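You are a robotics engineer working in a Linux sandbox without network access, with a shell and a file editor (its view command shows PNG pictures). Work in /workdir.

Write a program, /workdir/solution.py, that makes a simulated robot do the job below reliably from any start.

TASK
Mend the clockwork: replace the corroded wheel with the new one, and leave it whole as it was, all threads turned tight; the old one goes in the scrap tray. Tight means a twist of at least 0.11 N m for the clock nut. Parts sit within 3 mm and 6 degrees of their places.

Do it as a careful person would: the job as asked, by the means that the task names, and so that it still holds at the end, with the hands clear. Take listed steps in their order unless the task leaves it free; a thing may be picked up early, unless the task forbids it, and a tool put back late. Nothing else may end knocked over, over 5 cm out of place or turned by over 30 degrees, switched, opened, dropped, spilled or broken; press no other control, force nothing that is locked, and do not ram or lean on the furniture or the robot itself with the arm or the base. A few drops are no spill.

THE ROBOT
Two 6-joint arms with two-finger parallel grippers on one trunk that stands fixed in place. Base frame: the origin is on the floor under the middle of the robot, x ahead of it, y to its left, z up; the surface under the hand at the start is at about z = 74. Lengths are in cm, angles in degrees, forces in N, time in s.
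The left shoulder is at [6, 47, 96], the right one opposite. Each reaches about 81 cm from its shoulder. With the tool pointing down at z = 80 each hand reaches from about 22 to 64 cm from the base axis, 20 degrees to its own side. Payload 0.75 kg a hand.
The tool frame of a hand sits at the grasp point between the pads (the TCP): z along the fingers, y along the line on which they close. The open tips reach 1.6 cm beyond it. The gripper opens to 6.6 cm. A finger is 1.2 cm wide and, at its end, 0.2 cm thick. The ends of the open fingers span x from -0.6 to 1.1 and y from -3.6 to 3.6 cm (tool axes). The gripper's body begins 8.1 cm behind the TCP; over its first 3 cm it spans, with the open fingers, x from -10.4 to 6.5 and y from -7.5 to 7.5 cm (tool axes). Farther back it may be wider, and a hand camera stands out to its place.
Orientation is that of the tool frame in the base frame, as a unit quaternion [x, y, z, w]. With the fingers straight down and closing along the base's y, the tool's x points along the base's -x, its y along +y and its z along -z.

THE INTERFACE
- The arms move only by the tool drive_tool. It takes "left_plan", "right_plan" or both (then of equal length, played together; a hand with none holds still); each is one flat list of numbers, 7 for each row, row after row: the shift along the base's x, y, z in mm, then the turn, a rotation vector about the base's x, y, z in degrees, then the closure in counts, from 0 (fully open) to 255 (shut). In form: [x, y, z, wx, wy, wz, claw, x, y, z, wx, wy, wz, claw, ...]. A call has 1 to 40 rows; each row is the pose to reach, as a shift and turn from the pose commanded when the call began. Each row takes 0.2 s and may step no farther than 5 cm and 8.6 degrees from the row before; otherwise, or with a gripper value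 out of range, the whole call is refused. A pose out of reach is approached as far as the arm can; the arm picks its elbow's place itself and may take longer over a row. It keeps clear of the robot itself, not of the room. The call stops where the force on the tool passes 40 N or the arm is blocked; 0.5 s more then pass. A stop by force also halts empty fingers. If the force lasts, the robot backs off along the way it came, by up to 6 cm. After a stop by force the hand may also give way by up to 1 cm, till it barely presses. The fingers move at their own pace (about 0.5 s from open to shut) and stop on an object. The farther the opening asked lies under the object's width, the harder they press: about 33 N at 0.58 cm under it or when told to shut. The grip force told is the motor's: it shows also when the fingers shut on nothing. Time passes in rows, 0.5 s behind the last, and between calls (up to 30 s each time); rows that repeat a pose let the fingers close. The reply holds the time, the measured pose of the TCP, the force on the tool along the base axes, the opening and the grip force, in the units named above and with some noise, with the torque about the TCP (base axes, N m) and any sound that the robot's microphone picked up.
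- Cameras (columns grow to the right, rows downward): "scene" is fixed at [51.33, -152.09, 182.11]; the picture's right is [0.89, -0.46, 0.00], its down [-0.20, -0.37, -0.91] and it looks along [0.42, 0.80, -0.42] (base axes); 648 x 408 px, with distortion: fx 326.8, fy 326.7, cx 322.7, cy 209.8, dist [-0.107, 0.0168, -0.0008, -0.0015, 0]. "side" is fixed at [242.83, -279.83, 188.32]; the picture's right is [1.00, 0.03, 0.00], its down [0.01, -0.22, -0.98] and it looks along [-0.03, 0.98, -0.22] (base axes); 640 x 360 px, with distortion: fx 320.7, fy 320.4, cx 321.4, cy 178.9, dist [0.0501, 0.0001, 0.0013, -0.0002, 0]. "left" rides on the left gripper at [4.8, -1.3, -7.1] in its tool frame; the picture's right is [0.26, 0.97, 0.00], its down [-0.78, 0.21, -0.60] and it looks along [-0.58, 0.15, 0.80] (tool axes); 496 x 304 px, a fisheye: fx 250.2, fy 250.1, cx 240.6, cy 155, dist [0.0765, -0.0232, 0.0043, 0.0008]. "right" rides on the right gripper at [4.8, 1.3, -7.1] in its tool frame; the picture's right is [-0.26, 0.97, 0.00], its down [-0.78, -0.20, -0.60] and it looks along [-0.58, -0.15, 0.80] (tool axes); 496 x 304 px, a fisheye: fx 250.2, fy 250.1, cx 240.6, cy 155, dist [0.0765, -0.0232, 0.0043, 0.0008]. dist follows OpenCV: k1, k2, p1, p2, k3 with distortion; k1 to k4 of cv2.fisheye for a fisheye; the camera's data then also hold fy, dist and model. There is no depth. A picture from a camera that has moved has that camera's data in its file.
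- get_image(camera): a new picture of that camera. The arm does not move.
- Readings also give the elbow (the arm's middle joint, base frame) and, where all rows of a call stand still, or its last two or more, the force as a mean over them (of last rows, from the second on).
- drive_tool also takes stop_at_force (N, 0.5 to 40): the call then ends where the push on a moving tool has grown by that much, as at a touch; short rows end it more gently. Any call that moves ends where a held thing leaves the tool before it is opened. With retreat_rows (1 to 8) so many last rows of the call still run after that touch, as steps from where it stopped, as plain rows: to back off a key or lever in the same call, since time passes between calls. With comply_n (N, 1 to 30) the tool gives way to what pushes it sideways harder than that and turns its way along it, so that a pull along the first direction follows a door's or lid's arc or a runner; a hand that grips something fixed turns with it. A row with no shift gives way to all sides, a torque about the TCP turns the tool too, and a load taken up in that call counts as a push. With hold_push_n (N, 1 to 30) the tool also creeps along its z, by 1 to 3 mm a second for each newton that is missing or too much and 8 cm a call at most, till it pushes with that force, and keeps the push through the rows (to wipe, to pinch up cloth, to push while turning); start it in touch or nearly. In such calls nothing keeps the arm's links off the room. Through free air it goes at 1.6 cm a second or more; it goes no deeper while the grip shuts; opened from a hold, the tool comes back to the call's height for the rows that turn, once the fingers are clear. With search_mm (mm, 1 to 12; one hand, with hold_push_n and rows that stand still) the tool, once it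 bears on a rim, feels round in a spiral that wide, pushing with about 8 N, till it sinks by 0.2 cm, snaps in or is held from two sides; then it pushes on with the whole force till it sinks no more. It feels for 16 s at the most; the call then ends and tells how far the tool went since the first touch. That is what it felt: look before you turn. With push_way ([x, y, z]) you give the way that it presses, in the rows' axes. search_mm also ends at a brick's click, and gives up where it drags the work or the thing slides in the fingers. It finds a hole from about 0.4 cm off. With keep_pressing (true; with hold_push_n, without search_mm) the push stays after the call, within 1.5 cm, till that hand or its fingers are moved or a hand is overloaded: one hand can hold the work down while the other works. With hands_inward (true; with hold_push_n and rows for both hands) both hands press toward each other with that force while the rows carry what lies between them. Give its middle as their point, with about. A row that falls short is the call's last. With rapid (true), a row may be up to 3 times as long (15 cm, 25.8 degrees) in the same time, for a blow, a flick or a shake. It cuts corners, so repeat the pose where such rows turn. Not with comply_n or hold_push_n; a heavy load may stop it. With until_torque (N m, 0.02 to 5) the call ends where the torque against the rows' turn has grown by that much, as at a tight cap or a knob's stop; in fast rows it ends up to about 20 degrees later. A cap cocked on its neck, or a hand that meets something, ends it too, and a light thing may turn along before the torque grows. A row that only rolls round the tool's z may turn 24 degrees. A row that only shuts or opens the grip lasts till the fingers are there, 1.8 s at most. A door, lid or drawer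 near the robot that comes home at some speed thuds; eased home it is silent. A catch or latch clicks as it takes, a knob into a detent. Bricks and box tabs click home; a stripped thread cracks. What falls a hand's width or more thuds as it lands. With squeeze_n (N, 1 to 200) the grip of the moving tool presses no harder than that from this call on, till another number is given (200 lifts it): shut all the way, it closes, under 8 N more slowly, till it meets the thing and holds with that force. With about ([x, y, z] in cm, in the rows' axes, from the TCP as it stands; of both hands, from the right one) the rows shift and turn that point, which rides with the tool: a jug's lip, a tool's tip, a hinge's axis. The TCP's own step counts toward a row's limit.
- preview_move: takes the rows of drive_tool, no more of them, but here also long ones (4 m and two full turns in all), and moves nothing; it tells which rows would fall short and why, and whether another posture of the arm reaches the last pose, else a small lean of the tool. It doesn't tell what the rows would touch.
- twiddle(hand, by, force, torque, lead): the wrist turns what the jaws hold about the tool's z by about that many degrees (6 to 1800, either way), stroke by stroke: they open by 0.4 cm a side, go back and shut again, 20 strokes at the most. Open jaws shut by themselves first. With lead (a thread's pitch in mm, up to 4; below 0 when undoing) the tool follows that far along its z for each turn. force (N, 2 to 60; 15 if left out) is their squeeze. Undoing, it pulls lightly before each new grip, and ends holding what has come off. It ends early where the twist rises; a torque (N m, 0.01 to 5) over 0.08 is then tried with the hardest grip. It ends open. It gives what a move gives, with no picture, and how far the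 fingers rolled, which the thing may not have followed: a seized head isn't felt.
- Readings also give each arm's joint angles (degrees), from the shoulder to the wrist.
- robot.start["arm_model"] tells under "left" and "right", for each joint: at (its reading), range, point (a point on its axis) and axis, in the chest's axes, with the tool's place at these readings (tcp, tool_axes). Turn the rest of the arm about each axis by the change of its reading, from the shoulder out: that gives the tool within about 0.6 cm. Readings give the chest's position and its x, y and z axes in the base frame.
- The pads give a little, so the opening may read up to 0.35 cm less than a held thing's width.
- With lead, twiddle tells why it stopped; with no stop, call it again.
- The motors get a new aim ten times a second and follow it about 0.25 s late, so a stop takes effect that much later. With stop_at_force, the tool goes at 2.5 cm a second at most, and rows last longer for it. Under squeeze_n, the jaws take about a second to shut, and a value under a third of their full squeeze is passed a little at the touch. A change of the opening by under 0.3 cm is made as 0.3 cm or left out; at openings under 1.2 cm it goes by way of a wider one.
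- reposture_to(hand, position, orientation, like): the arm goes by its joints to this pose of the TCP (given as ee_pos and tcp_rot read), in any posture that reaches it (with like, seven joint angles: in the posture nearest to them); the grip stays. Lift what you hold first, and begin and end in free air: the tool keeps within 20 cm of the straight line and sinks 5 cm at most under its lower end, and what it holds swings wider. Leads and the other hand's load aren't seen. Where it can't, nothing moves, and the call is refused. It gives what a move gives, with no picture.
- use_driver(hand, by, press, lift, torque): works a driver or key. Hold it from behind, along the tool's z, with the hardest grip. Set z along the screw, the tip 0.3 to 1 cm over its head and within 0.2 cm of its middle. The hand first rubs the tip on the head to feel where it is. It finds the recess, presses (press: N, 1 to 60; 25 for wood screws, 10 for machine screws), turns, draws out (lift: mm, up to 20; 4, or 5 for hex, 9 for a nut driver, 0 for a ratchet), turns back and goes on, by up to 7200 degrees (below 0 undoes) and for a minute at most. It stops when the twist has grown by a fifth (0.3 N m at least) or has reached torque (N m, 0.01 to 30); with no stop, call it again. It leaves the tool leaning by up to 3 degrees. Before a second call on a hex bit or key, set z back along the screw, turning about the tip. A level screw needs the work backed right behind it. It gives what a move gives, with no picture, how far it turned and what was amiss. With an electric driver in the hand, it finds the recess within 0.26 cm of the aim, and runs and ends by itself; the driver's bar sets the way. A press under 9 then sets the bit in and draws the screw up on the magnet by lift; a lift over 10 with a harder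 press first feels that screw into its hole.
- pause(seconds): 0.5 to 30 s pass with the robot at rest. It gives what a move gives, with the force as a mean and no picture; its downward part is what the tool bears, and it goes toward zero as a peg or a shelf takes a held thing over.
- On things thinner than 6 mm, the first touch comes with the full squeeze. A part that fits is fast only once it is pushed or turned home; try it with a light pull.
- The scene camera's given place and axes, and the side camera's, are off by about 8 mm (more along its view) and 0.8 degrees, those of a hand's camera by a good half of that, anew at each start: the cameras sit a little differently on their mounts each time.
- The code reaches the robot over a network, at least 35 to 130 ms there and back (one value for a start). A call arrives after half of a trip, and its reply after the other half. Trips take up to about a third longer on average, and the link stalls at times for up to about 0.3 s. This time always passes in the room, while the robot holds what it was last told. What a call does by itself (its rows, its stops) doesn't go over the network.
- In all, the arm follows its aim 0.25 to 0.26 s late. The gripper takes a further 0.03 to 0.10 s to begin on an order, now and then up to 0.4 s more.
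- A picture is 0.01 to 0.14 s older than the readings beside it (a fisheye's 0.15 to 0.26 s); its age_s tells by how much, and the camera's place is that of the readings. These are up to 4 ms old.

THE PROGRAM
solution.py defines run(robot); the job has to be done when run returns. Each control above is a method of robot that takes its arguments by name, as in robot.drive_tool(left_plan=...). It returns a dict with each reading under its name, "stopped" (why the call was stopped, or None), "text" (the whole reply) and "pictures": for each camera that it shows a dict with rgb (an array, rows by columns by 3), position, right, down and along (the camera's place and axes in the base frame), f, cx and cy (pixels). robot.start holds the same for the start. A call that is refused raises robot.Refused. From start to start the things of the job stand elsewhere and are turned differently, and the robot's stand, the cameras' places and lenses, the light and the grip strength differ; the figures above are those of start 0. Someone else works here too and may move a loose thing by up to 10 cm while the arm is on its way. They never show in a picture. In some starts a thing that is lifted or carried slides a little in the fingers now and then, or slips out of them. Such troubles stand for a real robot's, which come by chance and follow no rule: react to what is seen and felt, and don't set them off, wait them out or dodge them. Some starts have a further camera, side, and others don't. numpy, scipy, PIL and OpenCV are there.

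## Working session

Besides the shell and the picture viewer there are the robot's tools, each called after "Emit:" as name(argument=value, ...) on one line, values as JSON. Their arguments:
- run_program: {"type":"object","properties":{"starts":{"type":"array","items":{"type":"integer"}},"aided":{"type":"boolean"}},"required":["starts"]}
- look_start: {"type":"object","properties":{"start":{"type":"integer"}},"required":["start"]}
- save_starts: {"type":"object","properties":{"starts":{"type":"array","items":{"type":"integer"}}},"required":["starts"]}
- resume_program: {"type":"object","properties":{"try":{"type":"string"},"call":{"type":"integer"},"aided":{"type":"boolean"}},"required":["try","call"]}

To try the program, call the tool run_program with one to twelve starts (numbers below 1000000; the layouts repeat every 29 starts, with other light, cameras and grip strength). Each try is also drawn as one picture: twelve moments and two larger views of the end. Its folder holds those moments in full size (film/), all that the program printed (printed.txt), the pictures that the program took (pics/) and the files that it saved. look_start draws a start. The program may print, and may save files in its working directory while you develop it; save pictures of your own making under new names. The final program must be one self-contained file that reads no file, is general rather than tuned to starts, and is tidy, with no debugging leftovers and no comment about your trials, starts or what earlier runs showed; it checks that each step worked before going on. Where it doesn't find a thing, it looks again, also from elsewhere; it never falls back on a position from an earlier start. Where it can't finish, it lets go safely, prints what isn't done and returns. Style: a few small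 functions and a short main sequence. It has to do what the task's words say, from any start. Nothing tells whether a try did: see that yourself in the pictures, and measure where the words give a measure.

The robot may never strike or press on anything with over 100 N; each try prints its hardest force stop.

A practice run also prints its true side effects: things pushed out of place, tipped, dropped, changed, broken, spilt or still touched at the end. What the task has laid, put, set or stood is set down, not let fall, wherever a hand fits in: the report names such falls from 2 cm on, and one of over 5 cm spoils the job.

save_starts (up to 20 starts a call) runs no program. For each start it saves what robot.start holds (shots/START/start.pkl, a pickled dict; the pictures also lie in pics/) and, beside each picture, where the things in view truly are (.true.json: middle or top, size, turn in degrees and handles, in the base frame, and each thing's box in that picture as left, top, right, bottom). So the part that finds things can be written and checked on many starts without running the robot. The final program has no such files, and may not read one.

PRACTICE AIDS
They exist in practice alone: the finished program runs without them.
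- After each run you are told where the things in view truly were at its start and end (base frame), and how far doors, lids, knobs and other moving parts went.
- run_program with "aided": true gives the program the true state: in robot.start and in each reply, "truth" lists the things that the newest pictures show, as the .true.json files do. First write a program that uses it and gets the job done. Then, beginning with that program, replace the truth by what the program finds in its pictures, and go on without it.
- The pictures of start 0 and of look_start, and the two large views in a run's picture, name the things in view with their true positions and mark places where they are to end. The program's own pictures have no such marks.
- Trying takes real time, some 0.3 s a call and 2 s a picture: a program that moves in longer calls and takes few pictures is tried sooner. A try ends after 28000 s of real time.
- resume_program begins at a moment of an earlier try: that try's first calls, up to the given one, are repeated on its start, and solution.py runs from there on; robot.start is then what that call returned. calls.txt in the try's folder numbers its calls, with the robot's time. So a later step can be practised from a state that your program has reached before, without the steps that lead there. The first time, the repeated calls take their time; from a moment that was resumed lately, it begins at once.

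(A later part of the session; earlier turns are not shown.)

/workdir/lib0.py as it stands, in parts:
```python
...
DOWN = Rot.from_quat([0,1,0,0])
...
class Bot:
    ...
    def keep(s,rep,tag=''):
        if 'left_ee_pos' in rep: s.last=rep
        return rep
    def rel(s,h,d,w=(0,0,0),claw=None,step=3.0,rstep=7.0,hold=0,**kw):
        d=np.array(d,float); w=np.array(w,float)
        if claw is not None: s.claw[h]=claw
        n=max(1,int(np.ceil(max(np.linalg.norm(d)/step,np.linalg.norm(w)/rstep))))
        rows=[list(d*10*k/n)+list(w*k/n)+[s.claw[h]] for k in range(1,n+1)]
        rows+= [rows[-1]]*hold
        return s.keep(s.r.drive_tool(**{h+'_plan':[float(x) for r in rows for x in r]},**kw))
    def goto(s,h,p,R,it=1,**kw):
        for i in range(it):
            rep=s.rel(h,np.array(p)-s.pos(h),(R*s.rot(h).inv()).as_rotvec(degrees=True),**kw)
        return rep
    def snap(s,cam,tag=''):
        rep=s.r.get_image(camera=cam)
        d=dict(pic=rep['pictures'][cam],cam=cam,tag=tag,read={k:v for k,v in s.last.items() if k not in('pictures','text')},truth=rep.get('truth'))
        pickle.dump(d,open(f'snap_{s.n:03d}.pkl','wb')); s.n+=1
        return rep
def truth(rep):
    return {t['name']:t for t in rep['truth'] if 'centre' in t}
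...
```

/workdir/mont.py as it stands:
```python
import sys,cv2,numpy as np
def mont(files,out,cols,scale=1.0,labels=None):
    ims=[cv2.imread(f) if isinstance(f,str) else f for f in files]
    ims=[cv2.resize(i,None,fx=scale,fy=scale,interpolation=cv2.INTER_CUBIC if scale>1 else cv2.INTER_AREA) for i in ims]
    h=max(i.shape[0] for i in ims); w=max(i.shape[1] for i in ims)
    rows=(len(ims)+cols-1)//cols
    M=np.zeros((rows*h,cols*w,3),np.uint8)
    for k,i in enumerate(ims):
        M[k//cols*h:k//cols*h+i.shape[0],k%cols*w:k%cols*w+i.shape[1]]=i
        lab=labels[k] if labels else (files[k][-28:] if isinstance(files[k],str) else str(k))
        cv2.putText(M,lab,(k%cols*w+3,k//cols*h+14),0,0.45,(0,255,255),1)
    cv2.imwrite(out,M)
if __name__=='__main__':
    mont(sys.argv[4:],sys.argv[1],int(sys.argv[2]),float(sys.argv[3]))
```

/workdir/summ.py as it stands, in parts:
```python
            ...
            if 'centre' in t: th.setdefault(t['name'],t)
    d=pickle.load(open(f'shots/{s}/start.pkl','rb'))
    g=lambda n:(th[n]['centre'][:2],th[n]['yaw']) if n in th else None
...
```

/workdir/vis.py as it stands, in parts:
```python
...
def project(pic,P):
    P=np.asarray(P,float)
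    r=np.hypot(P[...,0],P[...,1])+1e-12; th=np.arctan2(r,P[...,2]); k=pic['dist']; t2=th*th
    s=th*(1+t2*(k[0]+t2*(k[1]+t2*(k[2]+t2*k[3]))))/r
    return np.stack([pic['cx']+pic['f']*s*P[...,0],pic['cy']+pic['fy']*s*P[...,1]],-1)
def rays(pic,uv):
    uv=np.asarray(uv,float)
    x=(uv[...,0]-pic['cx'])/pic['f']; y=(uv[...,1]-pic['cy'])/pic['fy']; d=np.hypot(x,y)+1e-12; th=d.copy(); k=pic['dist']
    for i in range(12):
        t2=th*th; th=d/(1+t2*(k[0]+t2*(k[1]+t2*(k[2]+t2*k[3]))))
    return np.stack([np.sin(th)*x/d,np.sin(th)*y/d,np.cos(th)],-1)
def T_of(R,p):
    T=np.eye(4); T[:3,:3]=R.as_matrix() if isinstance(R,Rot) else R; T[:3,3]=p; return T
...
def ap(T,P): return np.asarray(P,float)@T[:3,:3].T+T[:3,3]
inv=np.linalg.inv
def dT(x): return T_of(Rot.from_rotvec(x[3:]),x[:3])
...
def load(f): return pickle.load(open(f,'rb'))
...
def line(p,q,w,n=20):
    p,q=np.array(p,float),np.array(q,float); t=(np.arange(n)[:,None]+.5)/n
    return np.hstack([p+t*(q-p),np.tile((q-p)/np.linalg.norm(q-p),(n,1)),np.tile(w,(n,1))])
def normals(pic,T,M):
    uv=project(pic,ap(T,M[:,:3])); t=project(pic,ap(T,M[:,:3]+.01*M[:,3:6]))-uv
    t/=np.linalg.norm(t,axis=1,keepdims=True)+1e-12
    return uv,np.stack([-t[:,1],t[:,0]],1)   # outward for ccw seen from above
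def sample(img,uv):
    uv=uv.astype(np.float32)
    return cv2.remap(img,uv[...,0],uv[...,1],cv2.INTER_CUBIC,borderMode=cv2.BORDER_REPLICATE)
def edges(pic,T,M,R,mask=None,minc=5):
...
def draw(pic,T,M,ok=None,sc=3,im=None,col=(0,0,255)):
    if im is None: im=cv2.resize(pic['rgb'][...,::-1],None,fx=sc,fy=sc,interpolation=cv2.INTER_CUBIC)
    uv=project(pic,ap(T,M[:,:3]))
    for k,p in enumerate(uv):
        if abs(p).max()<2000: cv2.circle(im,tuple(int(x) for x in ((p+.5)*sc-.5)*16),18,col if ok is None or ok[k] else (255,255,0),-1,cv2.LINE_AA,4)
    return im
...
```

View /workdir/v/m1.png

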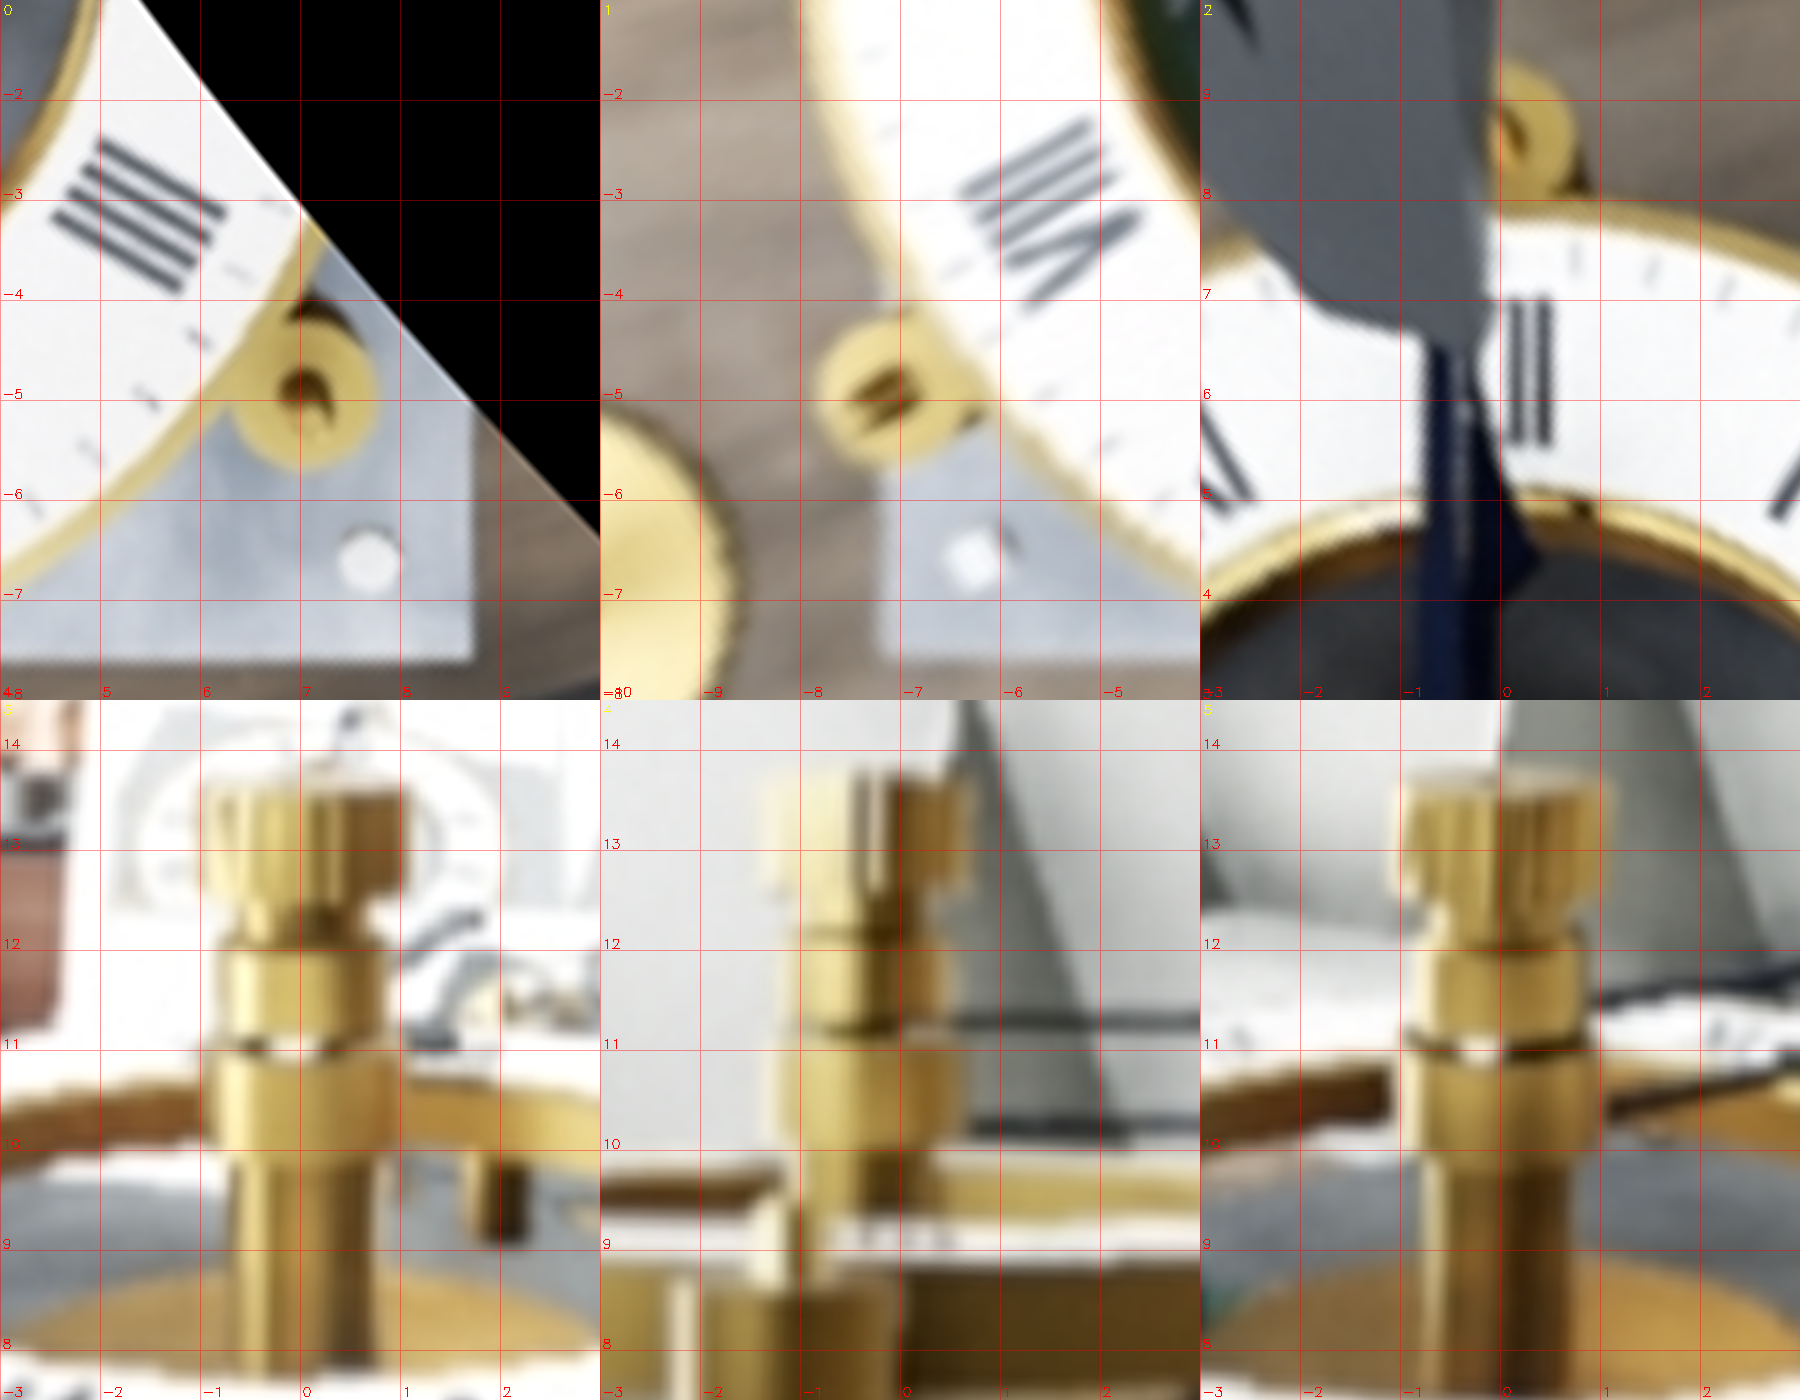

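```bash
cd /workdir; cat > ba2.py <<'E'
from vis import *
from mont import mont
def mount(h):
    sg=1 if h=='right' else -1
    al=np.array([-.577,-.1525*sg,.8024]); r=np.array([-.256*sg,.9667,0]); dn=np.cross(al,r)
    return T_of(Rot.from_matrix(np.array([r,dn,al]).T),[4.75,1.3*sg,-7.1])
def fmodel(P,w):
    L=[]
    for s in (1,-1):
        y=s*(w/2+P['g'])
        A0=(P['xa'],y,P['za']); A1=(P['xa']-P['ka']*5,y,P['za']-5)
        B0=(P['xb'],y,P['zb'])
        D0=np.array((P['xd'],s*(w/2+P['yd']),1.6)); D1=D0+3.0*np.array((P['kdx'],s*P['kdy'],-1))
        for k,(p,q,n) in enumerate(((np.array(A0)*.95+.05*np.array(A1),A1,30),(np.array(B0)*.8+.2*np.array(A0),np.array(A0)*.8+.2*np.array(B0),6),(D1,D0*.95+.05*D1,24))):
            if s>0 and k<2 and w<3.2: continue
            L.append(line(p,q,-LIGHT,n) if s>0 else line(q,p,-LIGHT,n))
    return np.vstack(L)
P0=dict(g=0.,xa=-.45,za=1.6,ka=.28,xb=.6,zb=1.6,xd=.6,yd=.2,kdx=.28,kdy=.25)
if __name__=='__main__':
    d=load('runs/004_start3/snap_012.pkl'); pic=d['pic']; K=mount('right')
    # back-project a few corners on the inner faces
    for uv,y in (((152,124),-3.3),((159,142),-3.3),((133,300),-3.3),((314,84),3.3),((316,105),3.3),((400,300),3.3)):
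        r=K[:3,:3]@rays(pic,uv); print(uv,(K[:3,3]+r*(y-K[1,3])/r[1]).round(2))
    ims=[]
    for n in (12,13,14,15):
        d=load(f'runs/004_start3/snap_{n:03d}.pkl')
        ims.append(draw(d['pic'],inv(K),fmodel(P0,d['read']['right_gripper_width']),None,2))
    mont(ims,'v/m1.png',2,1)
E
python3 ba2.py
```

```text
(152, 124) [ 1.09 -3.3   1.3 ]
(159, 142) [ 0.31 -3.3   1.13]
(133, 300) [-1.02 -3.3  -4.73]
(314, 84) [0.6  3.3  2.46]
(316, 105) [-0.43  3.3   2.57]
(400, 300) [-0.95  3.3  -5.55]
```

View /workdir/v/m1.png

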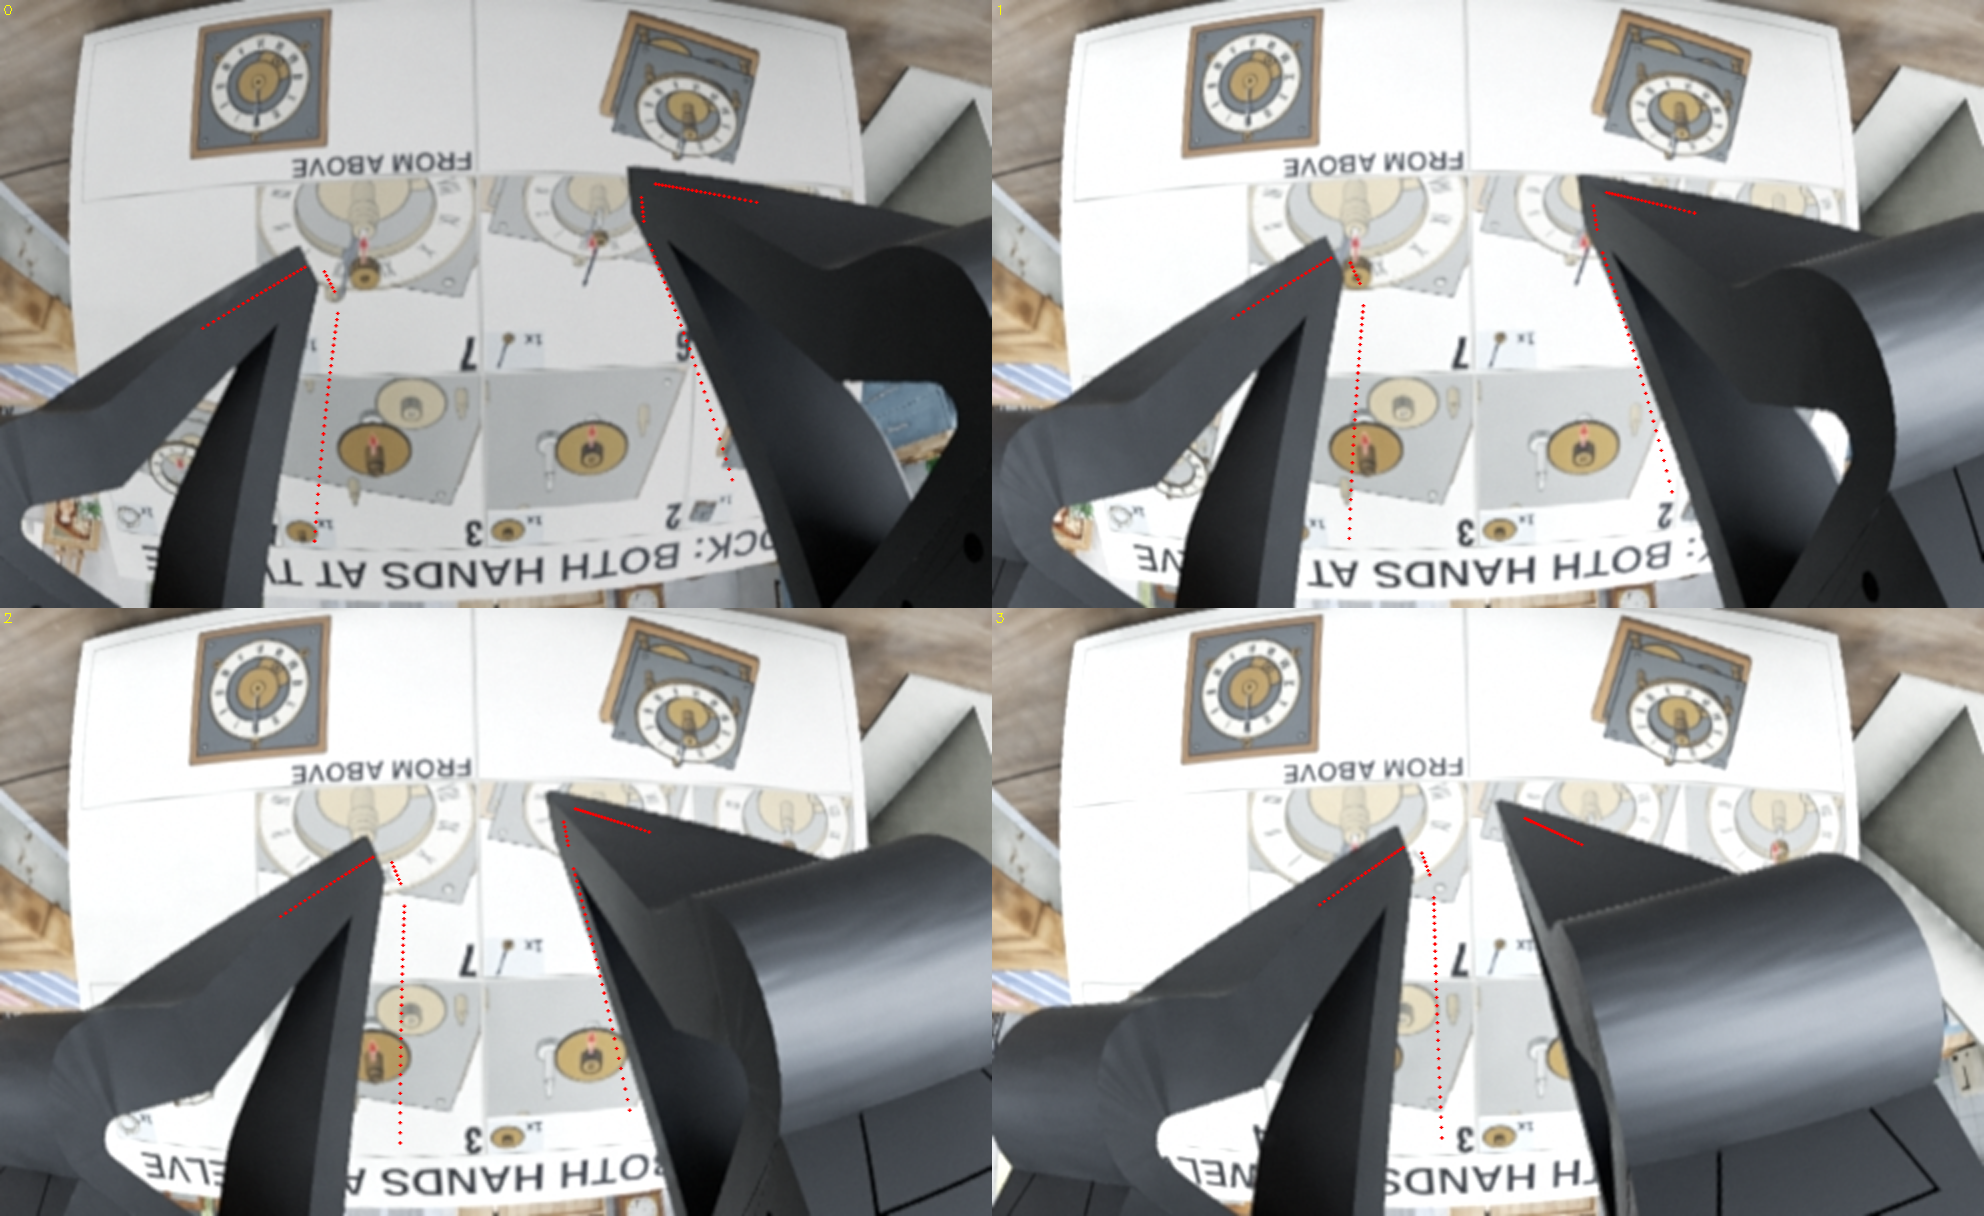

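```bash
cd /workdir; cat > ba3.py <<'E'
from vis import *
from mont import mont
from ba2 import mount
from scipy.sparse import lil_matrix
def fmodel(P,w,h='right'):
    L=[]
    for s in (1,-1):
        near=(s>0)==(h=='right')
        y=s*(w/2*P['sw']+P['g'])
        A0=np.array((P['xa'],y,P['za'])); A1=A0+(-P['ka']*6,s*P['ga'],-6)
        B0=np.array((P['xb'],y,P['zb']))
        D0=np.array((P['xd'],y+s*P['yd'],P['zb'])); D1=D0+4.0*np.array((P['kdx'],s*P['kdy'],-1))
        for k,(p,q,n) in enumerate(((A0*.97+.03*A1,A1,30),(B0*.75+.25*A0,A0*.8+.2*B0,8),(D1,D0*.97+.03*D1,24))):
            if near and k<2 and w<3.2: continue
            L.append(line(p,q,-LIGHT,n) if s>0 else line(q,p,-LIGHT,n))
    return np.vstack(L)
P0=dict(g=0.,sw=1.,ga=0.,xa=-.3,za=1.6,ka=.2,xb=.6,zb=1.6,xd=.6,yd=.1,kdx=.28,kdy=.25)
def fcoarse(pic,T,M):
    img=cv2.GaussianBlur(pic['rgb'].astype(np.float32),(0,0),1.5)
    g=np.arange(-.9,.91,.1); S=np.stack(np.meshgrid(g,g,g[::2]),-1).reshape(-1,3)
    uv,n=normals(pic,T,M)
    U=project(pic,ap(T,M[:,:3])[None]+S[:,None])
    a=sample(img,U-2.5*n).mean(-1); b=sample(img,U+2.5*n).mean(-1)
    sc=np.clip((b-a)/(b+a),-.3,.3).sum(1)
    return dT(np.r_[S[sc.argmax()],0,0,0])@T
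if __name__=='__main__':
    G=[('right',[(d['pic'],d['read']['right_gripper_width']) for d in [load(f'runs/004_start3/snap_{n:03d}.pkl') for n in (12,13,14,15,16,18)]])]
    for s in range(29):
        d=load(f'shots/{s}/start.pkl')
        for h in('left','right'): G.append((h,[(d['pictures'][h],d[h+'_gripper_width'])]))
    P=dict(P0); X=[]
    for h,ims in G:
        T=fcoarse(ims[0][0],inv(mount(h)),fmodel(P,ims[0][1],h))
        E=inv(mount(h))@inv(T); X.append(np.r_[E[:3,3],0,0,0])
    X=np.array(X)
    free=['g','sw','ga','xa','za','ka','xb','zb','xd','kdx','kdy']
    for R in (8,5,3,2):
        obs=[[edges(pic,inv(mount(h)@dT(x)),fmodel(P,w,h),R)[:3] for pic,w in ims] for (h,ims),x in zip(G,X)]
        def f(v):
            Q=dict(P); Q.update(zip(free,v[:len(free)])); X=v[len(free):].reshape(-1,6); out=[]
            for (h,ims),x,ob in zip(G,X,obs):
                T=inv(mount(h)@dT(x))
                out.append(np.concatenate([((project(pic,ap(T,fmodel(Q,w,h)[ok,:3]))-q[ok])*n[ok]).sum(1) for (pic,w),(q,n,ok) in zip(ims,ob)]+[.2*x/[.3,.3,.3,.006,.006,.006]]))
            return out
        v=np.r_[[P[k] for k in free],X.ravel()]; o=f(v); N=sum(map(len,o)); S=lil_matrix((N,len(v)),dtype=int); S[:,:len(free)]=1; i=0
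        for k,a in enumerate(o): S[i:i+len(a),len(free)+6*k:len(free)+6*k+6]=1; i+=len(a)
        from scipy.optimize._numdiff import approx_derivative
        for it in range(6):
            r=np.concatenate(f(v)); J=approx_derivative(lambda v:np.concatenate(f(v)),v,method='2-point',sparsity=S).toarray()
            w=1/np.sqrt(1+(r/max(.3,R/8))**2); i=0
            for a in o: i+=len(a); w[i-6:i]=1
            v=v-np.linalg.lstsq(J*w[:,None],r*w,rcond=None)[0]
        P.update(zip(free,v[:len(free)])); X=v[len(free):].reshape(-1,6)
        print({k:round(float(v),3) for k,v in P.items()},np.median(abs(r)))
    X2=X*[1,1,1,57.3,57.3,57.3]
    print(X2[0].round(2),X2[8].round(2)); print(X2[1::2].mean(0).round(2),X2[2::2].mean(0).round(2),X2.std(0).round(2)); print(np.linalg.norm(X[:,:3],axis=1).round(2))
    print([round(float(np.median(abs(a))),2) for a in f(v)])
    pickle.dump((P,X),open('ba3.pkl','wb'))
    mont([draw(G[k][1][j][0],inv(mount(G[k][0])@dT(X[k])),fmodel(P,G[k][1][j][1],G[k][0]),obs[k][j][2],2) for k,j in ((0,0),(0,3),(1,0),(4,0))],'v/m1.png',2,1)
E
time python3 ba3.py
```

```text
{'g': 0.023, 'sw': 0.782, 'ga': 0.359, 'xa': 1.195, 'za': 0.361, 'ka': 0.33, 'xb': -65688867.386, 'zb': -0.044, 'xd': 1.861, 'yd': 0.1, 'kdx': 0.2, 'kdy': 0.326} 0.314662146538923
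{'g': 0.355, 'sw': 0.75, 'ga': -86.498, 'xa': 10119.089, 'za': 50367.631, 'ka': -656.907, 'xb': -65688867.386, 'zb': -0.256, 'xd': 1.539, 'yd': 0.1, 'kdx': 0.223, 'kdy': 0.38} 273.53931431408193
{'g': 1483003.571, 'sw': 44630.454, 'ga': -86.498, 'xa': 10119.089, 'za': 50367.632, 'ka': -656.906, 'xb': -65688867.386, 'zb': -1429512.089, 'xd': 171168.005, 'yd': 0.1, 'kdx': 8838.526, 'kdy': -49008.152} 255.7157417156024
{'g': 1483003.571, 'sw': 44630.454, 'ga': -86.498, 'xa': 10119.089, 'za': 50367.632, 'ka': -656.906, 'xb': -65688867.386, 'zb': -1429512.089, 'xd': 171168.005, 'yd': 0.1, 'kdx': 8838.526, 'kdy': -49008.152} 0.0
[0. 0. 0. 0. 0. 0.] [0. 0. 0. 0. 0. 0.]
[0. 0. 0. 0. 0. 0.] [0. 0. 0. 0. 0. 0.] [0. 0. 0. 0. 0. 0.]
[0. 0. 0. 0. 0. 0. 0. 0. 0. 0. 0. 0. 0. 0. 0. 0. 0. 0. 0. 0. 0. 0. 0. 0.
 0. 0. 0. 0. 0. 0. 0. 0. 0. 0. 0. 0. 0. 0. 0. 0. 0. 0. 0. 0. 0. 0. 0. 0.
 0. 0. 0. 0. 0. 0. 0. 0. 0. 0. 0.]
[0.0, 0.0, 0.0, 0.0, 0.0, 0.0, 0.0, 0.0, 0.0, 0.0, 0.0, 0.0, 0.0, 0.0, 0.0, 0.0, 0.0, 0.0, 0.0, 0.0, 0.0, 0.0, 0.0, 0.0, 0.0, 0.0, 0.0, 0.0, 0.0, 0.0, 0.0, 0.0, 0.0, 0.0, 0.0, 0.0, 0.0, 0.0, 0.0, 0.0, 0.0, 0.0, 0.0, 0.0, 0.0, 0.0, 0.0, 0.0, 0.0, 0.0, 0.0, 0.0, 0.0, 0.0, 0.0, 0.0, 0.0, 0.0, 0.0]
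real	0m17.223s
user	0m19.708s
sys	0m0.822s
```

View /workdir/v/m1.png

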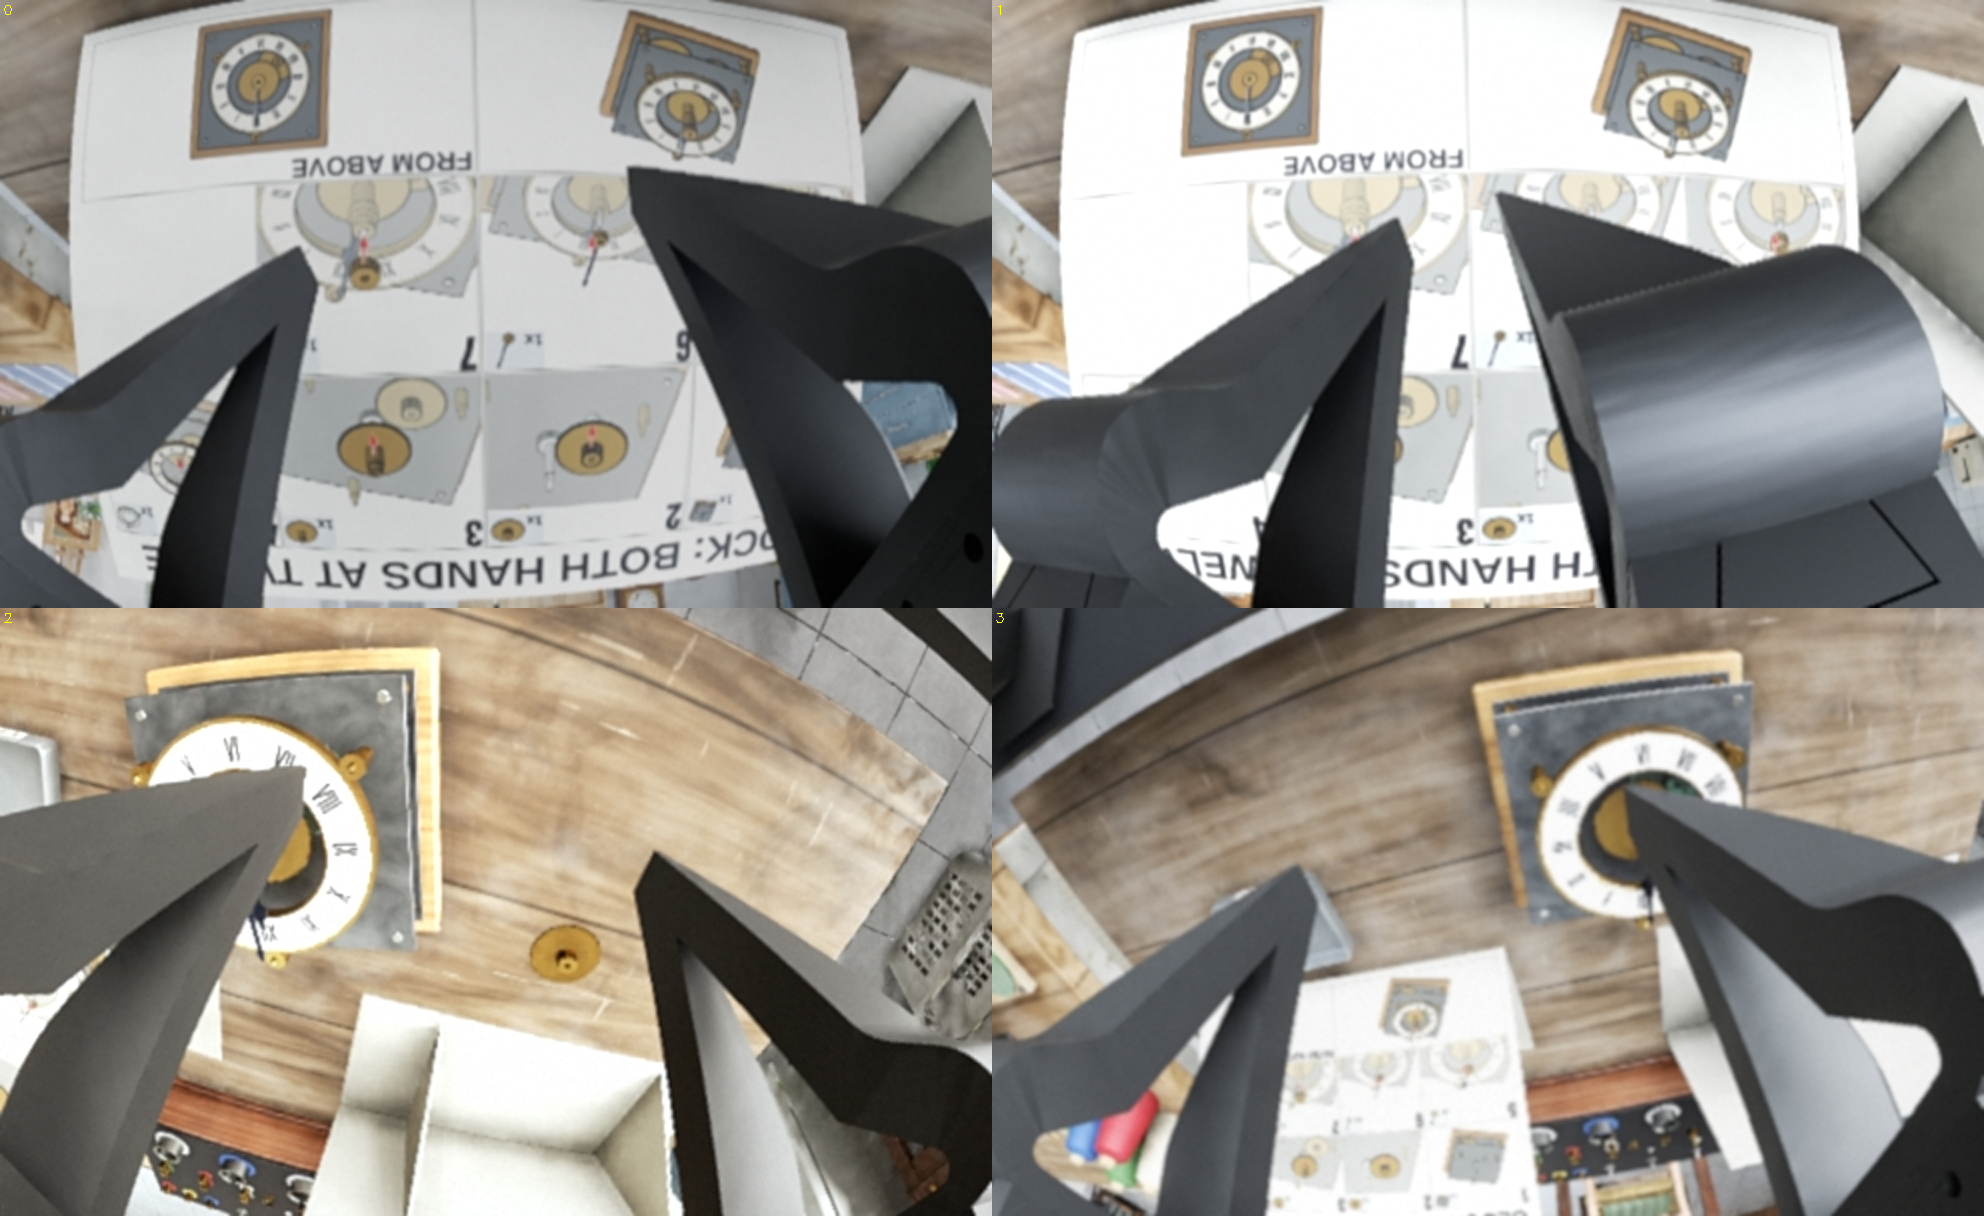

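```bash
cd /workdir; python3 - <<'E'
s=open('ba3.py').read()
s=s.replace("free=['g','sw','ga','xa','za','ka','xb','zb','xd','kdx','kdy']","free=['g','ga','xa','za','ka','xb','xd','yd','kdx','kdy']\n    P.update(ga=.2)")
s=s.replace("for R in (8,5,3,2):","for R in (10,7,5,3,2):")
s=s.replace("v=v-np.linalg.lstsq(J*w[:,None],r*w,rcond=None)[0]","w[:len(o[0])]*=3; A=np.eye(len(v))[:len(free)]*10; v=v-np.linalg.lstsq(np.vstack([J*w[:,None],A]),np.r_[r*w,10*(v[:len(free)]-[P0[k] for k in free])],rcond=None)[0]")
open('ba3.py','w').write(s)
E
time python3 ba3.py
```

```text
{'g': -0.0, 'sw': 1.0, 'ga': 0.572, 'xa': -0.176, 'za': 1.588, 'ka': 0.356, 'xb': 0.304, 'zb': 1.6, 'xd': 0.787, 'yd': 0.167, 'kdx': 0.216, 'kdy': 0.381} 0.21913854323031678
{'g': 0.003, 'sw': 1.0, 'ga': 0.606, 'xa': -0.319, 'za': 1.595, 'ka': 0.37, 'xb': 0.616, 'zb': 1.6, 'xd': 0.652, 'yd': 0.186, 'kdx': 0.195, 'kdy': 0.434} 0.15436491928366766
{'g': 0.004, 'sw': 1.0, 'ga': 0.605, 'xa': -0.336, 'za': 1.596, 'ka': 0.369, 'xb': 0.644, 'zb': 1.6, 'xd': 0.642, 'yd': 0.191, 'kdx': 0.193, 'kdy': 0.441} 0.12864033695055865
{'g': 0.004, 'sw': 1.0, 'ga': 0.605, 'xa': -0.329, 'za': 1.596, 'ka': 0.368, 'xb': 0.619, 'zb': 1.6, 'xd': 0.653, 'yd': 0.184, 'kdx': 0.193, 'kdy': 0.444} 0.10924897172459946
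{'g': 0.004, 'sw': 1.0, 'ga': 0.604, 'xa': -0.324, 'za': 1.598, 'ka': 0.365, 'xb': 0.604, 'zb': 1.6, 'xd': 0.659, 'yd': 0.183, 'kdx': 0.195, 'kdy': 0.445} 0.10000625499397042
[ 0.43  0.26  0.21  0.25 -0.48 -0.52] [ 0.4   0.28  0.22  0.33 -0.35 -0.55]
[-0.09  0.04 -0.01 -0.36  0.14  0.22] [ 0.04  0.11  0.05 -0.02 -0.08 -0.14] [0.34 0.35 0.54 0.84 0.37 0.69]
[0.55 0.76 1.03 0.72 0.38 0.74 0.15 0.54 0.54 1.91 0.71 1.18 0.87 0.55
 0.27 0.59 0.84 0.36 0.82 0.44 0.69 0.41 0.79 0.92 1.   0.84 0.74 0.67
 0.62 0.44 0.2  1.14 0.34 0.94 0.6  0.33 0.36 0.44 0.92 0.59 0.77 0.58
 0.87 1.39 1.05 0.76 0.61 0.43 0.5  0.71 0.48 0.42 0.8  0.49 0.26 0.56
 0.61 0.55 0.23]
[0.12, 0.11, 0.09, 0.09, 0.09, 0.09, 0.09, 0.1, 0.08, 1.0, 0.08, 0.06, 0.09, 0.08, 0.09, 0.1, 0.08, 0.11, 0.13, 0.1, 0.15, 0.12, 0.1, 0.09, 0.07, 0.09, 0.08, 0.09, 0.08, 0.15, 0.11, 0.1, 0.08, 0.1, 0.1, 0.09, 0.07, 0.1, 0.11, 0.13, 0.1, 0.08, 0.11, 0.15, 0.12, 0.09, 0.08, 0.09, 0.08, 0.18, 0.1, 0.1, 0.54, 0.11, 0.1, 0.09, 0.09, 0.12, 0.07]
real	0m22.175s
user	0m25.997s
sys	0m0.993s
```

```bash
cd /workdir; cat > solution.py <<'E'
import sys; sys.path.insert(0,'/workdir')
from lib0 import *
def run(robot):
    b=Bot(robot)
    T=truth(robot.start)
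    c=np.array(T['clock movement']['centre'])
    b.rel('left',[-5,25,3])
    b.goto('right',[c[0],c[1],93],DOWN,it=1,hold=2)
    cmd=np.zeros(3); log=[]
    def step(d,snap=False,**kw):
        nonlocal cmd
        rep=b.rel('right',d,**kw); cmd=cmd+d
        log.append((cmd.copy(),{k:v for k,v in rep.items() if k not in('pictures','text')}))
        if snap: b.snap('right',str(cmd.round(2)))
    step(np.zeros(3),True)
    for ax in range(3):
        e=np.eye(3)[ax]*.1
        for sg,n in ((1,8),(-1,16),(1,8)):
            for i in range(n): step(e*sg,i%4==3,hold=1)
    pickle.dump(log,open('log.pkl','wb'))
    # dither test
    rng=np.random.default_rng(0)
    for amp in (0,4,8):
      for k in range(4):
        d=rng.normal(size=3); d*=1.5/np.linalg.norm(d)
        b.rel('right',d)
        rows=[]
        for i in range(8 if amp else 1):
            a=amp*(1-i/8)*(-1)**i*np.array([.3,1,1.]); rows+=[list(-d*10+a)+[0,0,0,0]]
        rows+=[list(-d*10)+[0,0,0,0]]*2
        rep=b.keep(robot.drive_tool(right_plan=[float(x) for r in rows for x in r]))
        print(amp,rep['right_ee_pos'],rep['right_tcp_rot'],rep['right_ft_force'])
        b.snap('right',f'dither {amp}')
E
```

```text
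(no output)
```

Emit:
run_program(starts=[3,16], aided=true)

```text
start 3: the program ran to its end; ended at 138 s after 160 calls; force stops 0; side effects: none; picture: runs/005_start3/film.png
truly, at the start (base frame, cm): clock movement middle [43.0, -9.1, 80.8], turned -108.0 degrees; hour wheel middle [43.0, -9.1, 83.3], turned -108.0 degrees; new wheel middle [37.1, 14.3, 74.9], turned -37.0 degrees; dial ring middle [43.6, -9.3, 83.2], turned -108.0 degrees; minute hand middle [46.1, -10.1, 85.8], turned -108.0 degrees; hour hand middle [45.2, -9.8, 84.7], turned -108.0 degrees; clock nut middle [43.0, -9.1, 87.1], turned -108.0 degrees; corroded wheel middle [41.1, -5.4, 81.7], turned -108.0 degrees; scrap tray top [52.0, -36.0, 74.4], turned -90.0 degrees; scrap tray middle [52.0, -36.0, 75.2], turned -90.0 degrees
truly, at the end (base frame, cm): clock movement middle [43.0, -9.1, 80.8], turned -108.0 degrees; hour wheel middle [43.0, -9.1, 83.3], turned -108.0 degrees; new wheel middle [37.1, 14.3, 74.9], turned -37.0 degrees; dial ring middle [43.6, -9.3, 83.2], turned -108.0 degrees; minute hand middle [46.1, -10.1, 85.8], turned -108.0 degrees; hour hand middle [45.2, -9.8, 84.7], turned -108.0 degrees; clock nut middle [43.0, -9.1, 87.1], turned -108.0 degrees; corroded wheel middle [41.1, -5.4, 81.7], turned -108.0 degrees; scrap tray top [52.0, -36.0, 74.4], turned -90.0 degrees; scrap tray middle [52.0, -36.0, 75.2], turned -90.0 degrees; leaflet middle [71.3, -25.0, 87.3], turned -92.0 degrees
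0 [42.96, -9.38, 92.62] [0.001, 1.0, -0.003, -0.001] [2.9, 1.4, 1.3]
0 [42.72, -9.55, 92.61] [-0.001, 1.0, -0.003, -0.003] [-3.6, -4.5, -0.1]
0 [42.89, -9.37, 91.53] [0.0, 1.0, -0.009, -0.007] [5.3, 6.1, 0.3]
0 [42.42, -9.12, 92.64] [-0.001, 1.0, -0.002, -0.001] [-4.4, -4.0, -0.7]
4 [42.58, -9.06, 92.68] [0.001, 1.0, -0.002, -0.001] [-0.4, -1.6, 0.7]
4 [42.55, -9.11, 92.66] [0.0, 1.0, -0.003, -0.001] [-4.3, -5.1, -0.3]
4 [42.6, -9.14, 91.51] [0.0, 1.0, -0.01, -0.008] [2.7, 3.4, -1.0]
4 [42.83, -9.37, 91.54] [0.0, 1.0, -0.01, -0.007] [3.7, 4.6, -0.1]
8 [42.88, -9.51, 91.53] [0.001, 1.0, -0.01, -0.008] [2.3, 1.8, -0.1]
8 [42.59, -9.1, 92.35] [0.0, 1.0, -0.004, -0.003] [0.4, 0.7, -0.2]
8 [42.68, -9.16, 92.41] [0.001, 1.0, -0.004, -0.002] [-2.0, -0.5, -1.1]
8 [42.82, -9.52, 91.57] [0.001, 1.0, -0.01, -0.008] [1.9, 2.6, -1.2]

start 16: the program ran to its end; ended at 141 s after 160 calls; force stops 0; side effects: none; picture: runs/005_start16/film.png
truly, at the start (base frame, cm): clock movement middle [43.6, -2.8, 80.8], turned -71.0 degrees; hour wheel middle [43.6, -2.8, 83.3], turned -71.0 degrees; new wheel middle [52.4, 20.5, 74.9], turned 108.0 degrees; dial ring middle [44.2, -2.6, 83.2], turned -71.0 degrees; minute hand middle [46.7, -1.7, 85.8], turned -71.0 degrees; hour hand middle [45.8, -2.0, 84.7], turned -71.0 degrees; clock nut middle [43.6, -2.8, 87.1], turned -71.0 degrees; corroded wheel middle [39.8, -1.0, 81.7], turned -71.0 degrees; scrap tray top [52.0, -36.0, 74.4], turned -90.0 degrees; scrap tray middle [52.0, -36.0, 75.2], turned -90.0 degrees
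truly, at the end (base frame, cm): clock movement middle [43.6, -2.8, 80.8], turned -71.0 degrees; hour wheel middle [43.6, -2.8, 83.3], turned -71.0 degrees; new wheel middle [52.4, 20.5, 74.9], turned 108.0 degrees; dial ring middle [44.2, -2.6, 83.2], turned -71.0 degrees; minute hand middle [46.7, -1.7, 85.8], turned -71.0 degrees; hour hand middle [45.8, -2.0, 84.7], turned -71.0 degrees; clock nut middle [43.6, -2.8, 87.1], turned -71.0 degrees; corroded wheel middle [39.8, -1.0, 81.7], turned -71.0 degrees; scrap tray top [52.0, -36.0, 74.4], turned -90.0 degrees; scrap tray middle [52.0, -36.0, 75.2], turned -90.0 degrees; leaflet middle [74.1, 24.5, 87.3], turned 90.0 degrees
0 [43.43, -3.28, 91.2] [-0.001, 1.0, -0.008, -0.007] [8.4, 8.4, 1.7]
0 [43.48, -3.51, 92.44] [0.0, 1.0, -0.001, -0.002] [-5.9, -7.9, -1.7]
0 [43.19, -3.78, 91.39] [0.0, 1.0, -0.007, -0.007] [8.0, 9.4, 1.1]
0 [42.56, -3.46, 92.6] [0.0, 1.0, -0.002, -0.002] [-6.7, -7.2, -2.6]
4 [42.64, -3.37, 92.4] [-0.001, 1.0, -0.003, -0.003] [-0.3, -0.4, 0.1]
4 [42.65, -3.36, 92.32] [-0.001, 1.0, -0.002, -0.002] [-2.7, -2.8, -0.2]
4 [42.57, -3.42, 91.58] [-0.001, 1.0, -0.008, -0.006] [3.8, 5.3, 0.5]
4 [42.99, -3.73, 91.6] [-0.001, 1.0, -0.007, -0.006] [-0.1, -1.2, -1.6]
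8 [43.1, -3.73, 91.75] [0.001, 1.0, -0.005, -0.005] [4.4, 4.9, -0.2]
8 [42.69, -3.38, 91.72] [0.0, 1.0, -0.005, -0.004] [2.9, 4.1, -0.2]
8 [42.63, -3.4, 91.71] [0.0, 1.0, -0.006, -0.005] [0.8, 1.3, -0.9]
8 [42.89, -3.87, 91.64] [0.001, 1.0, -0.006, -0.005] [0.2, -0.3, -1.2]
```

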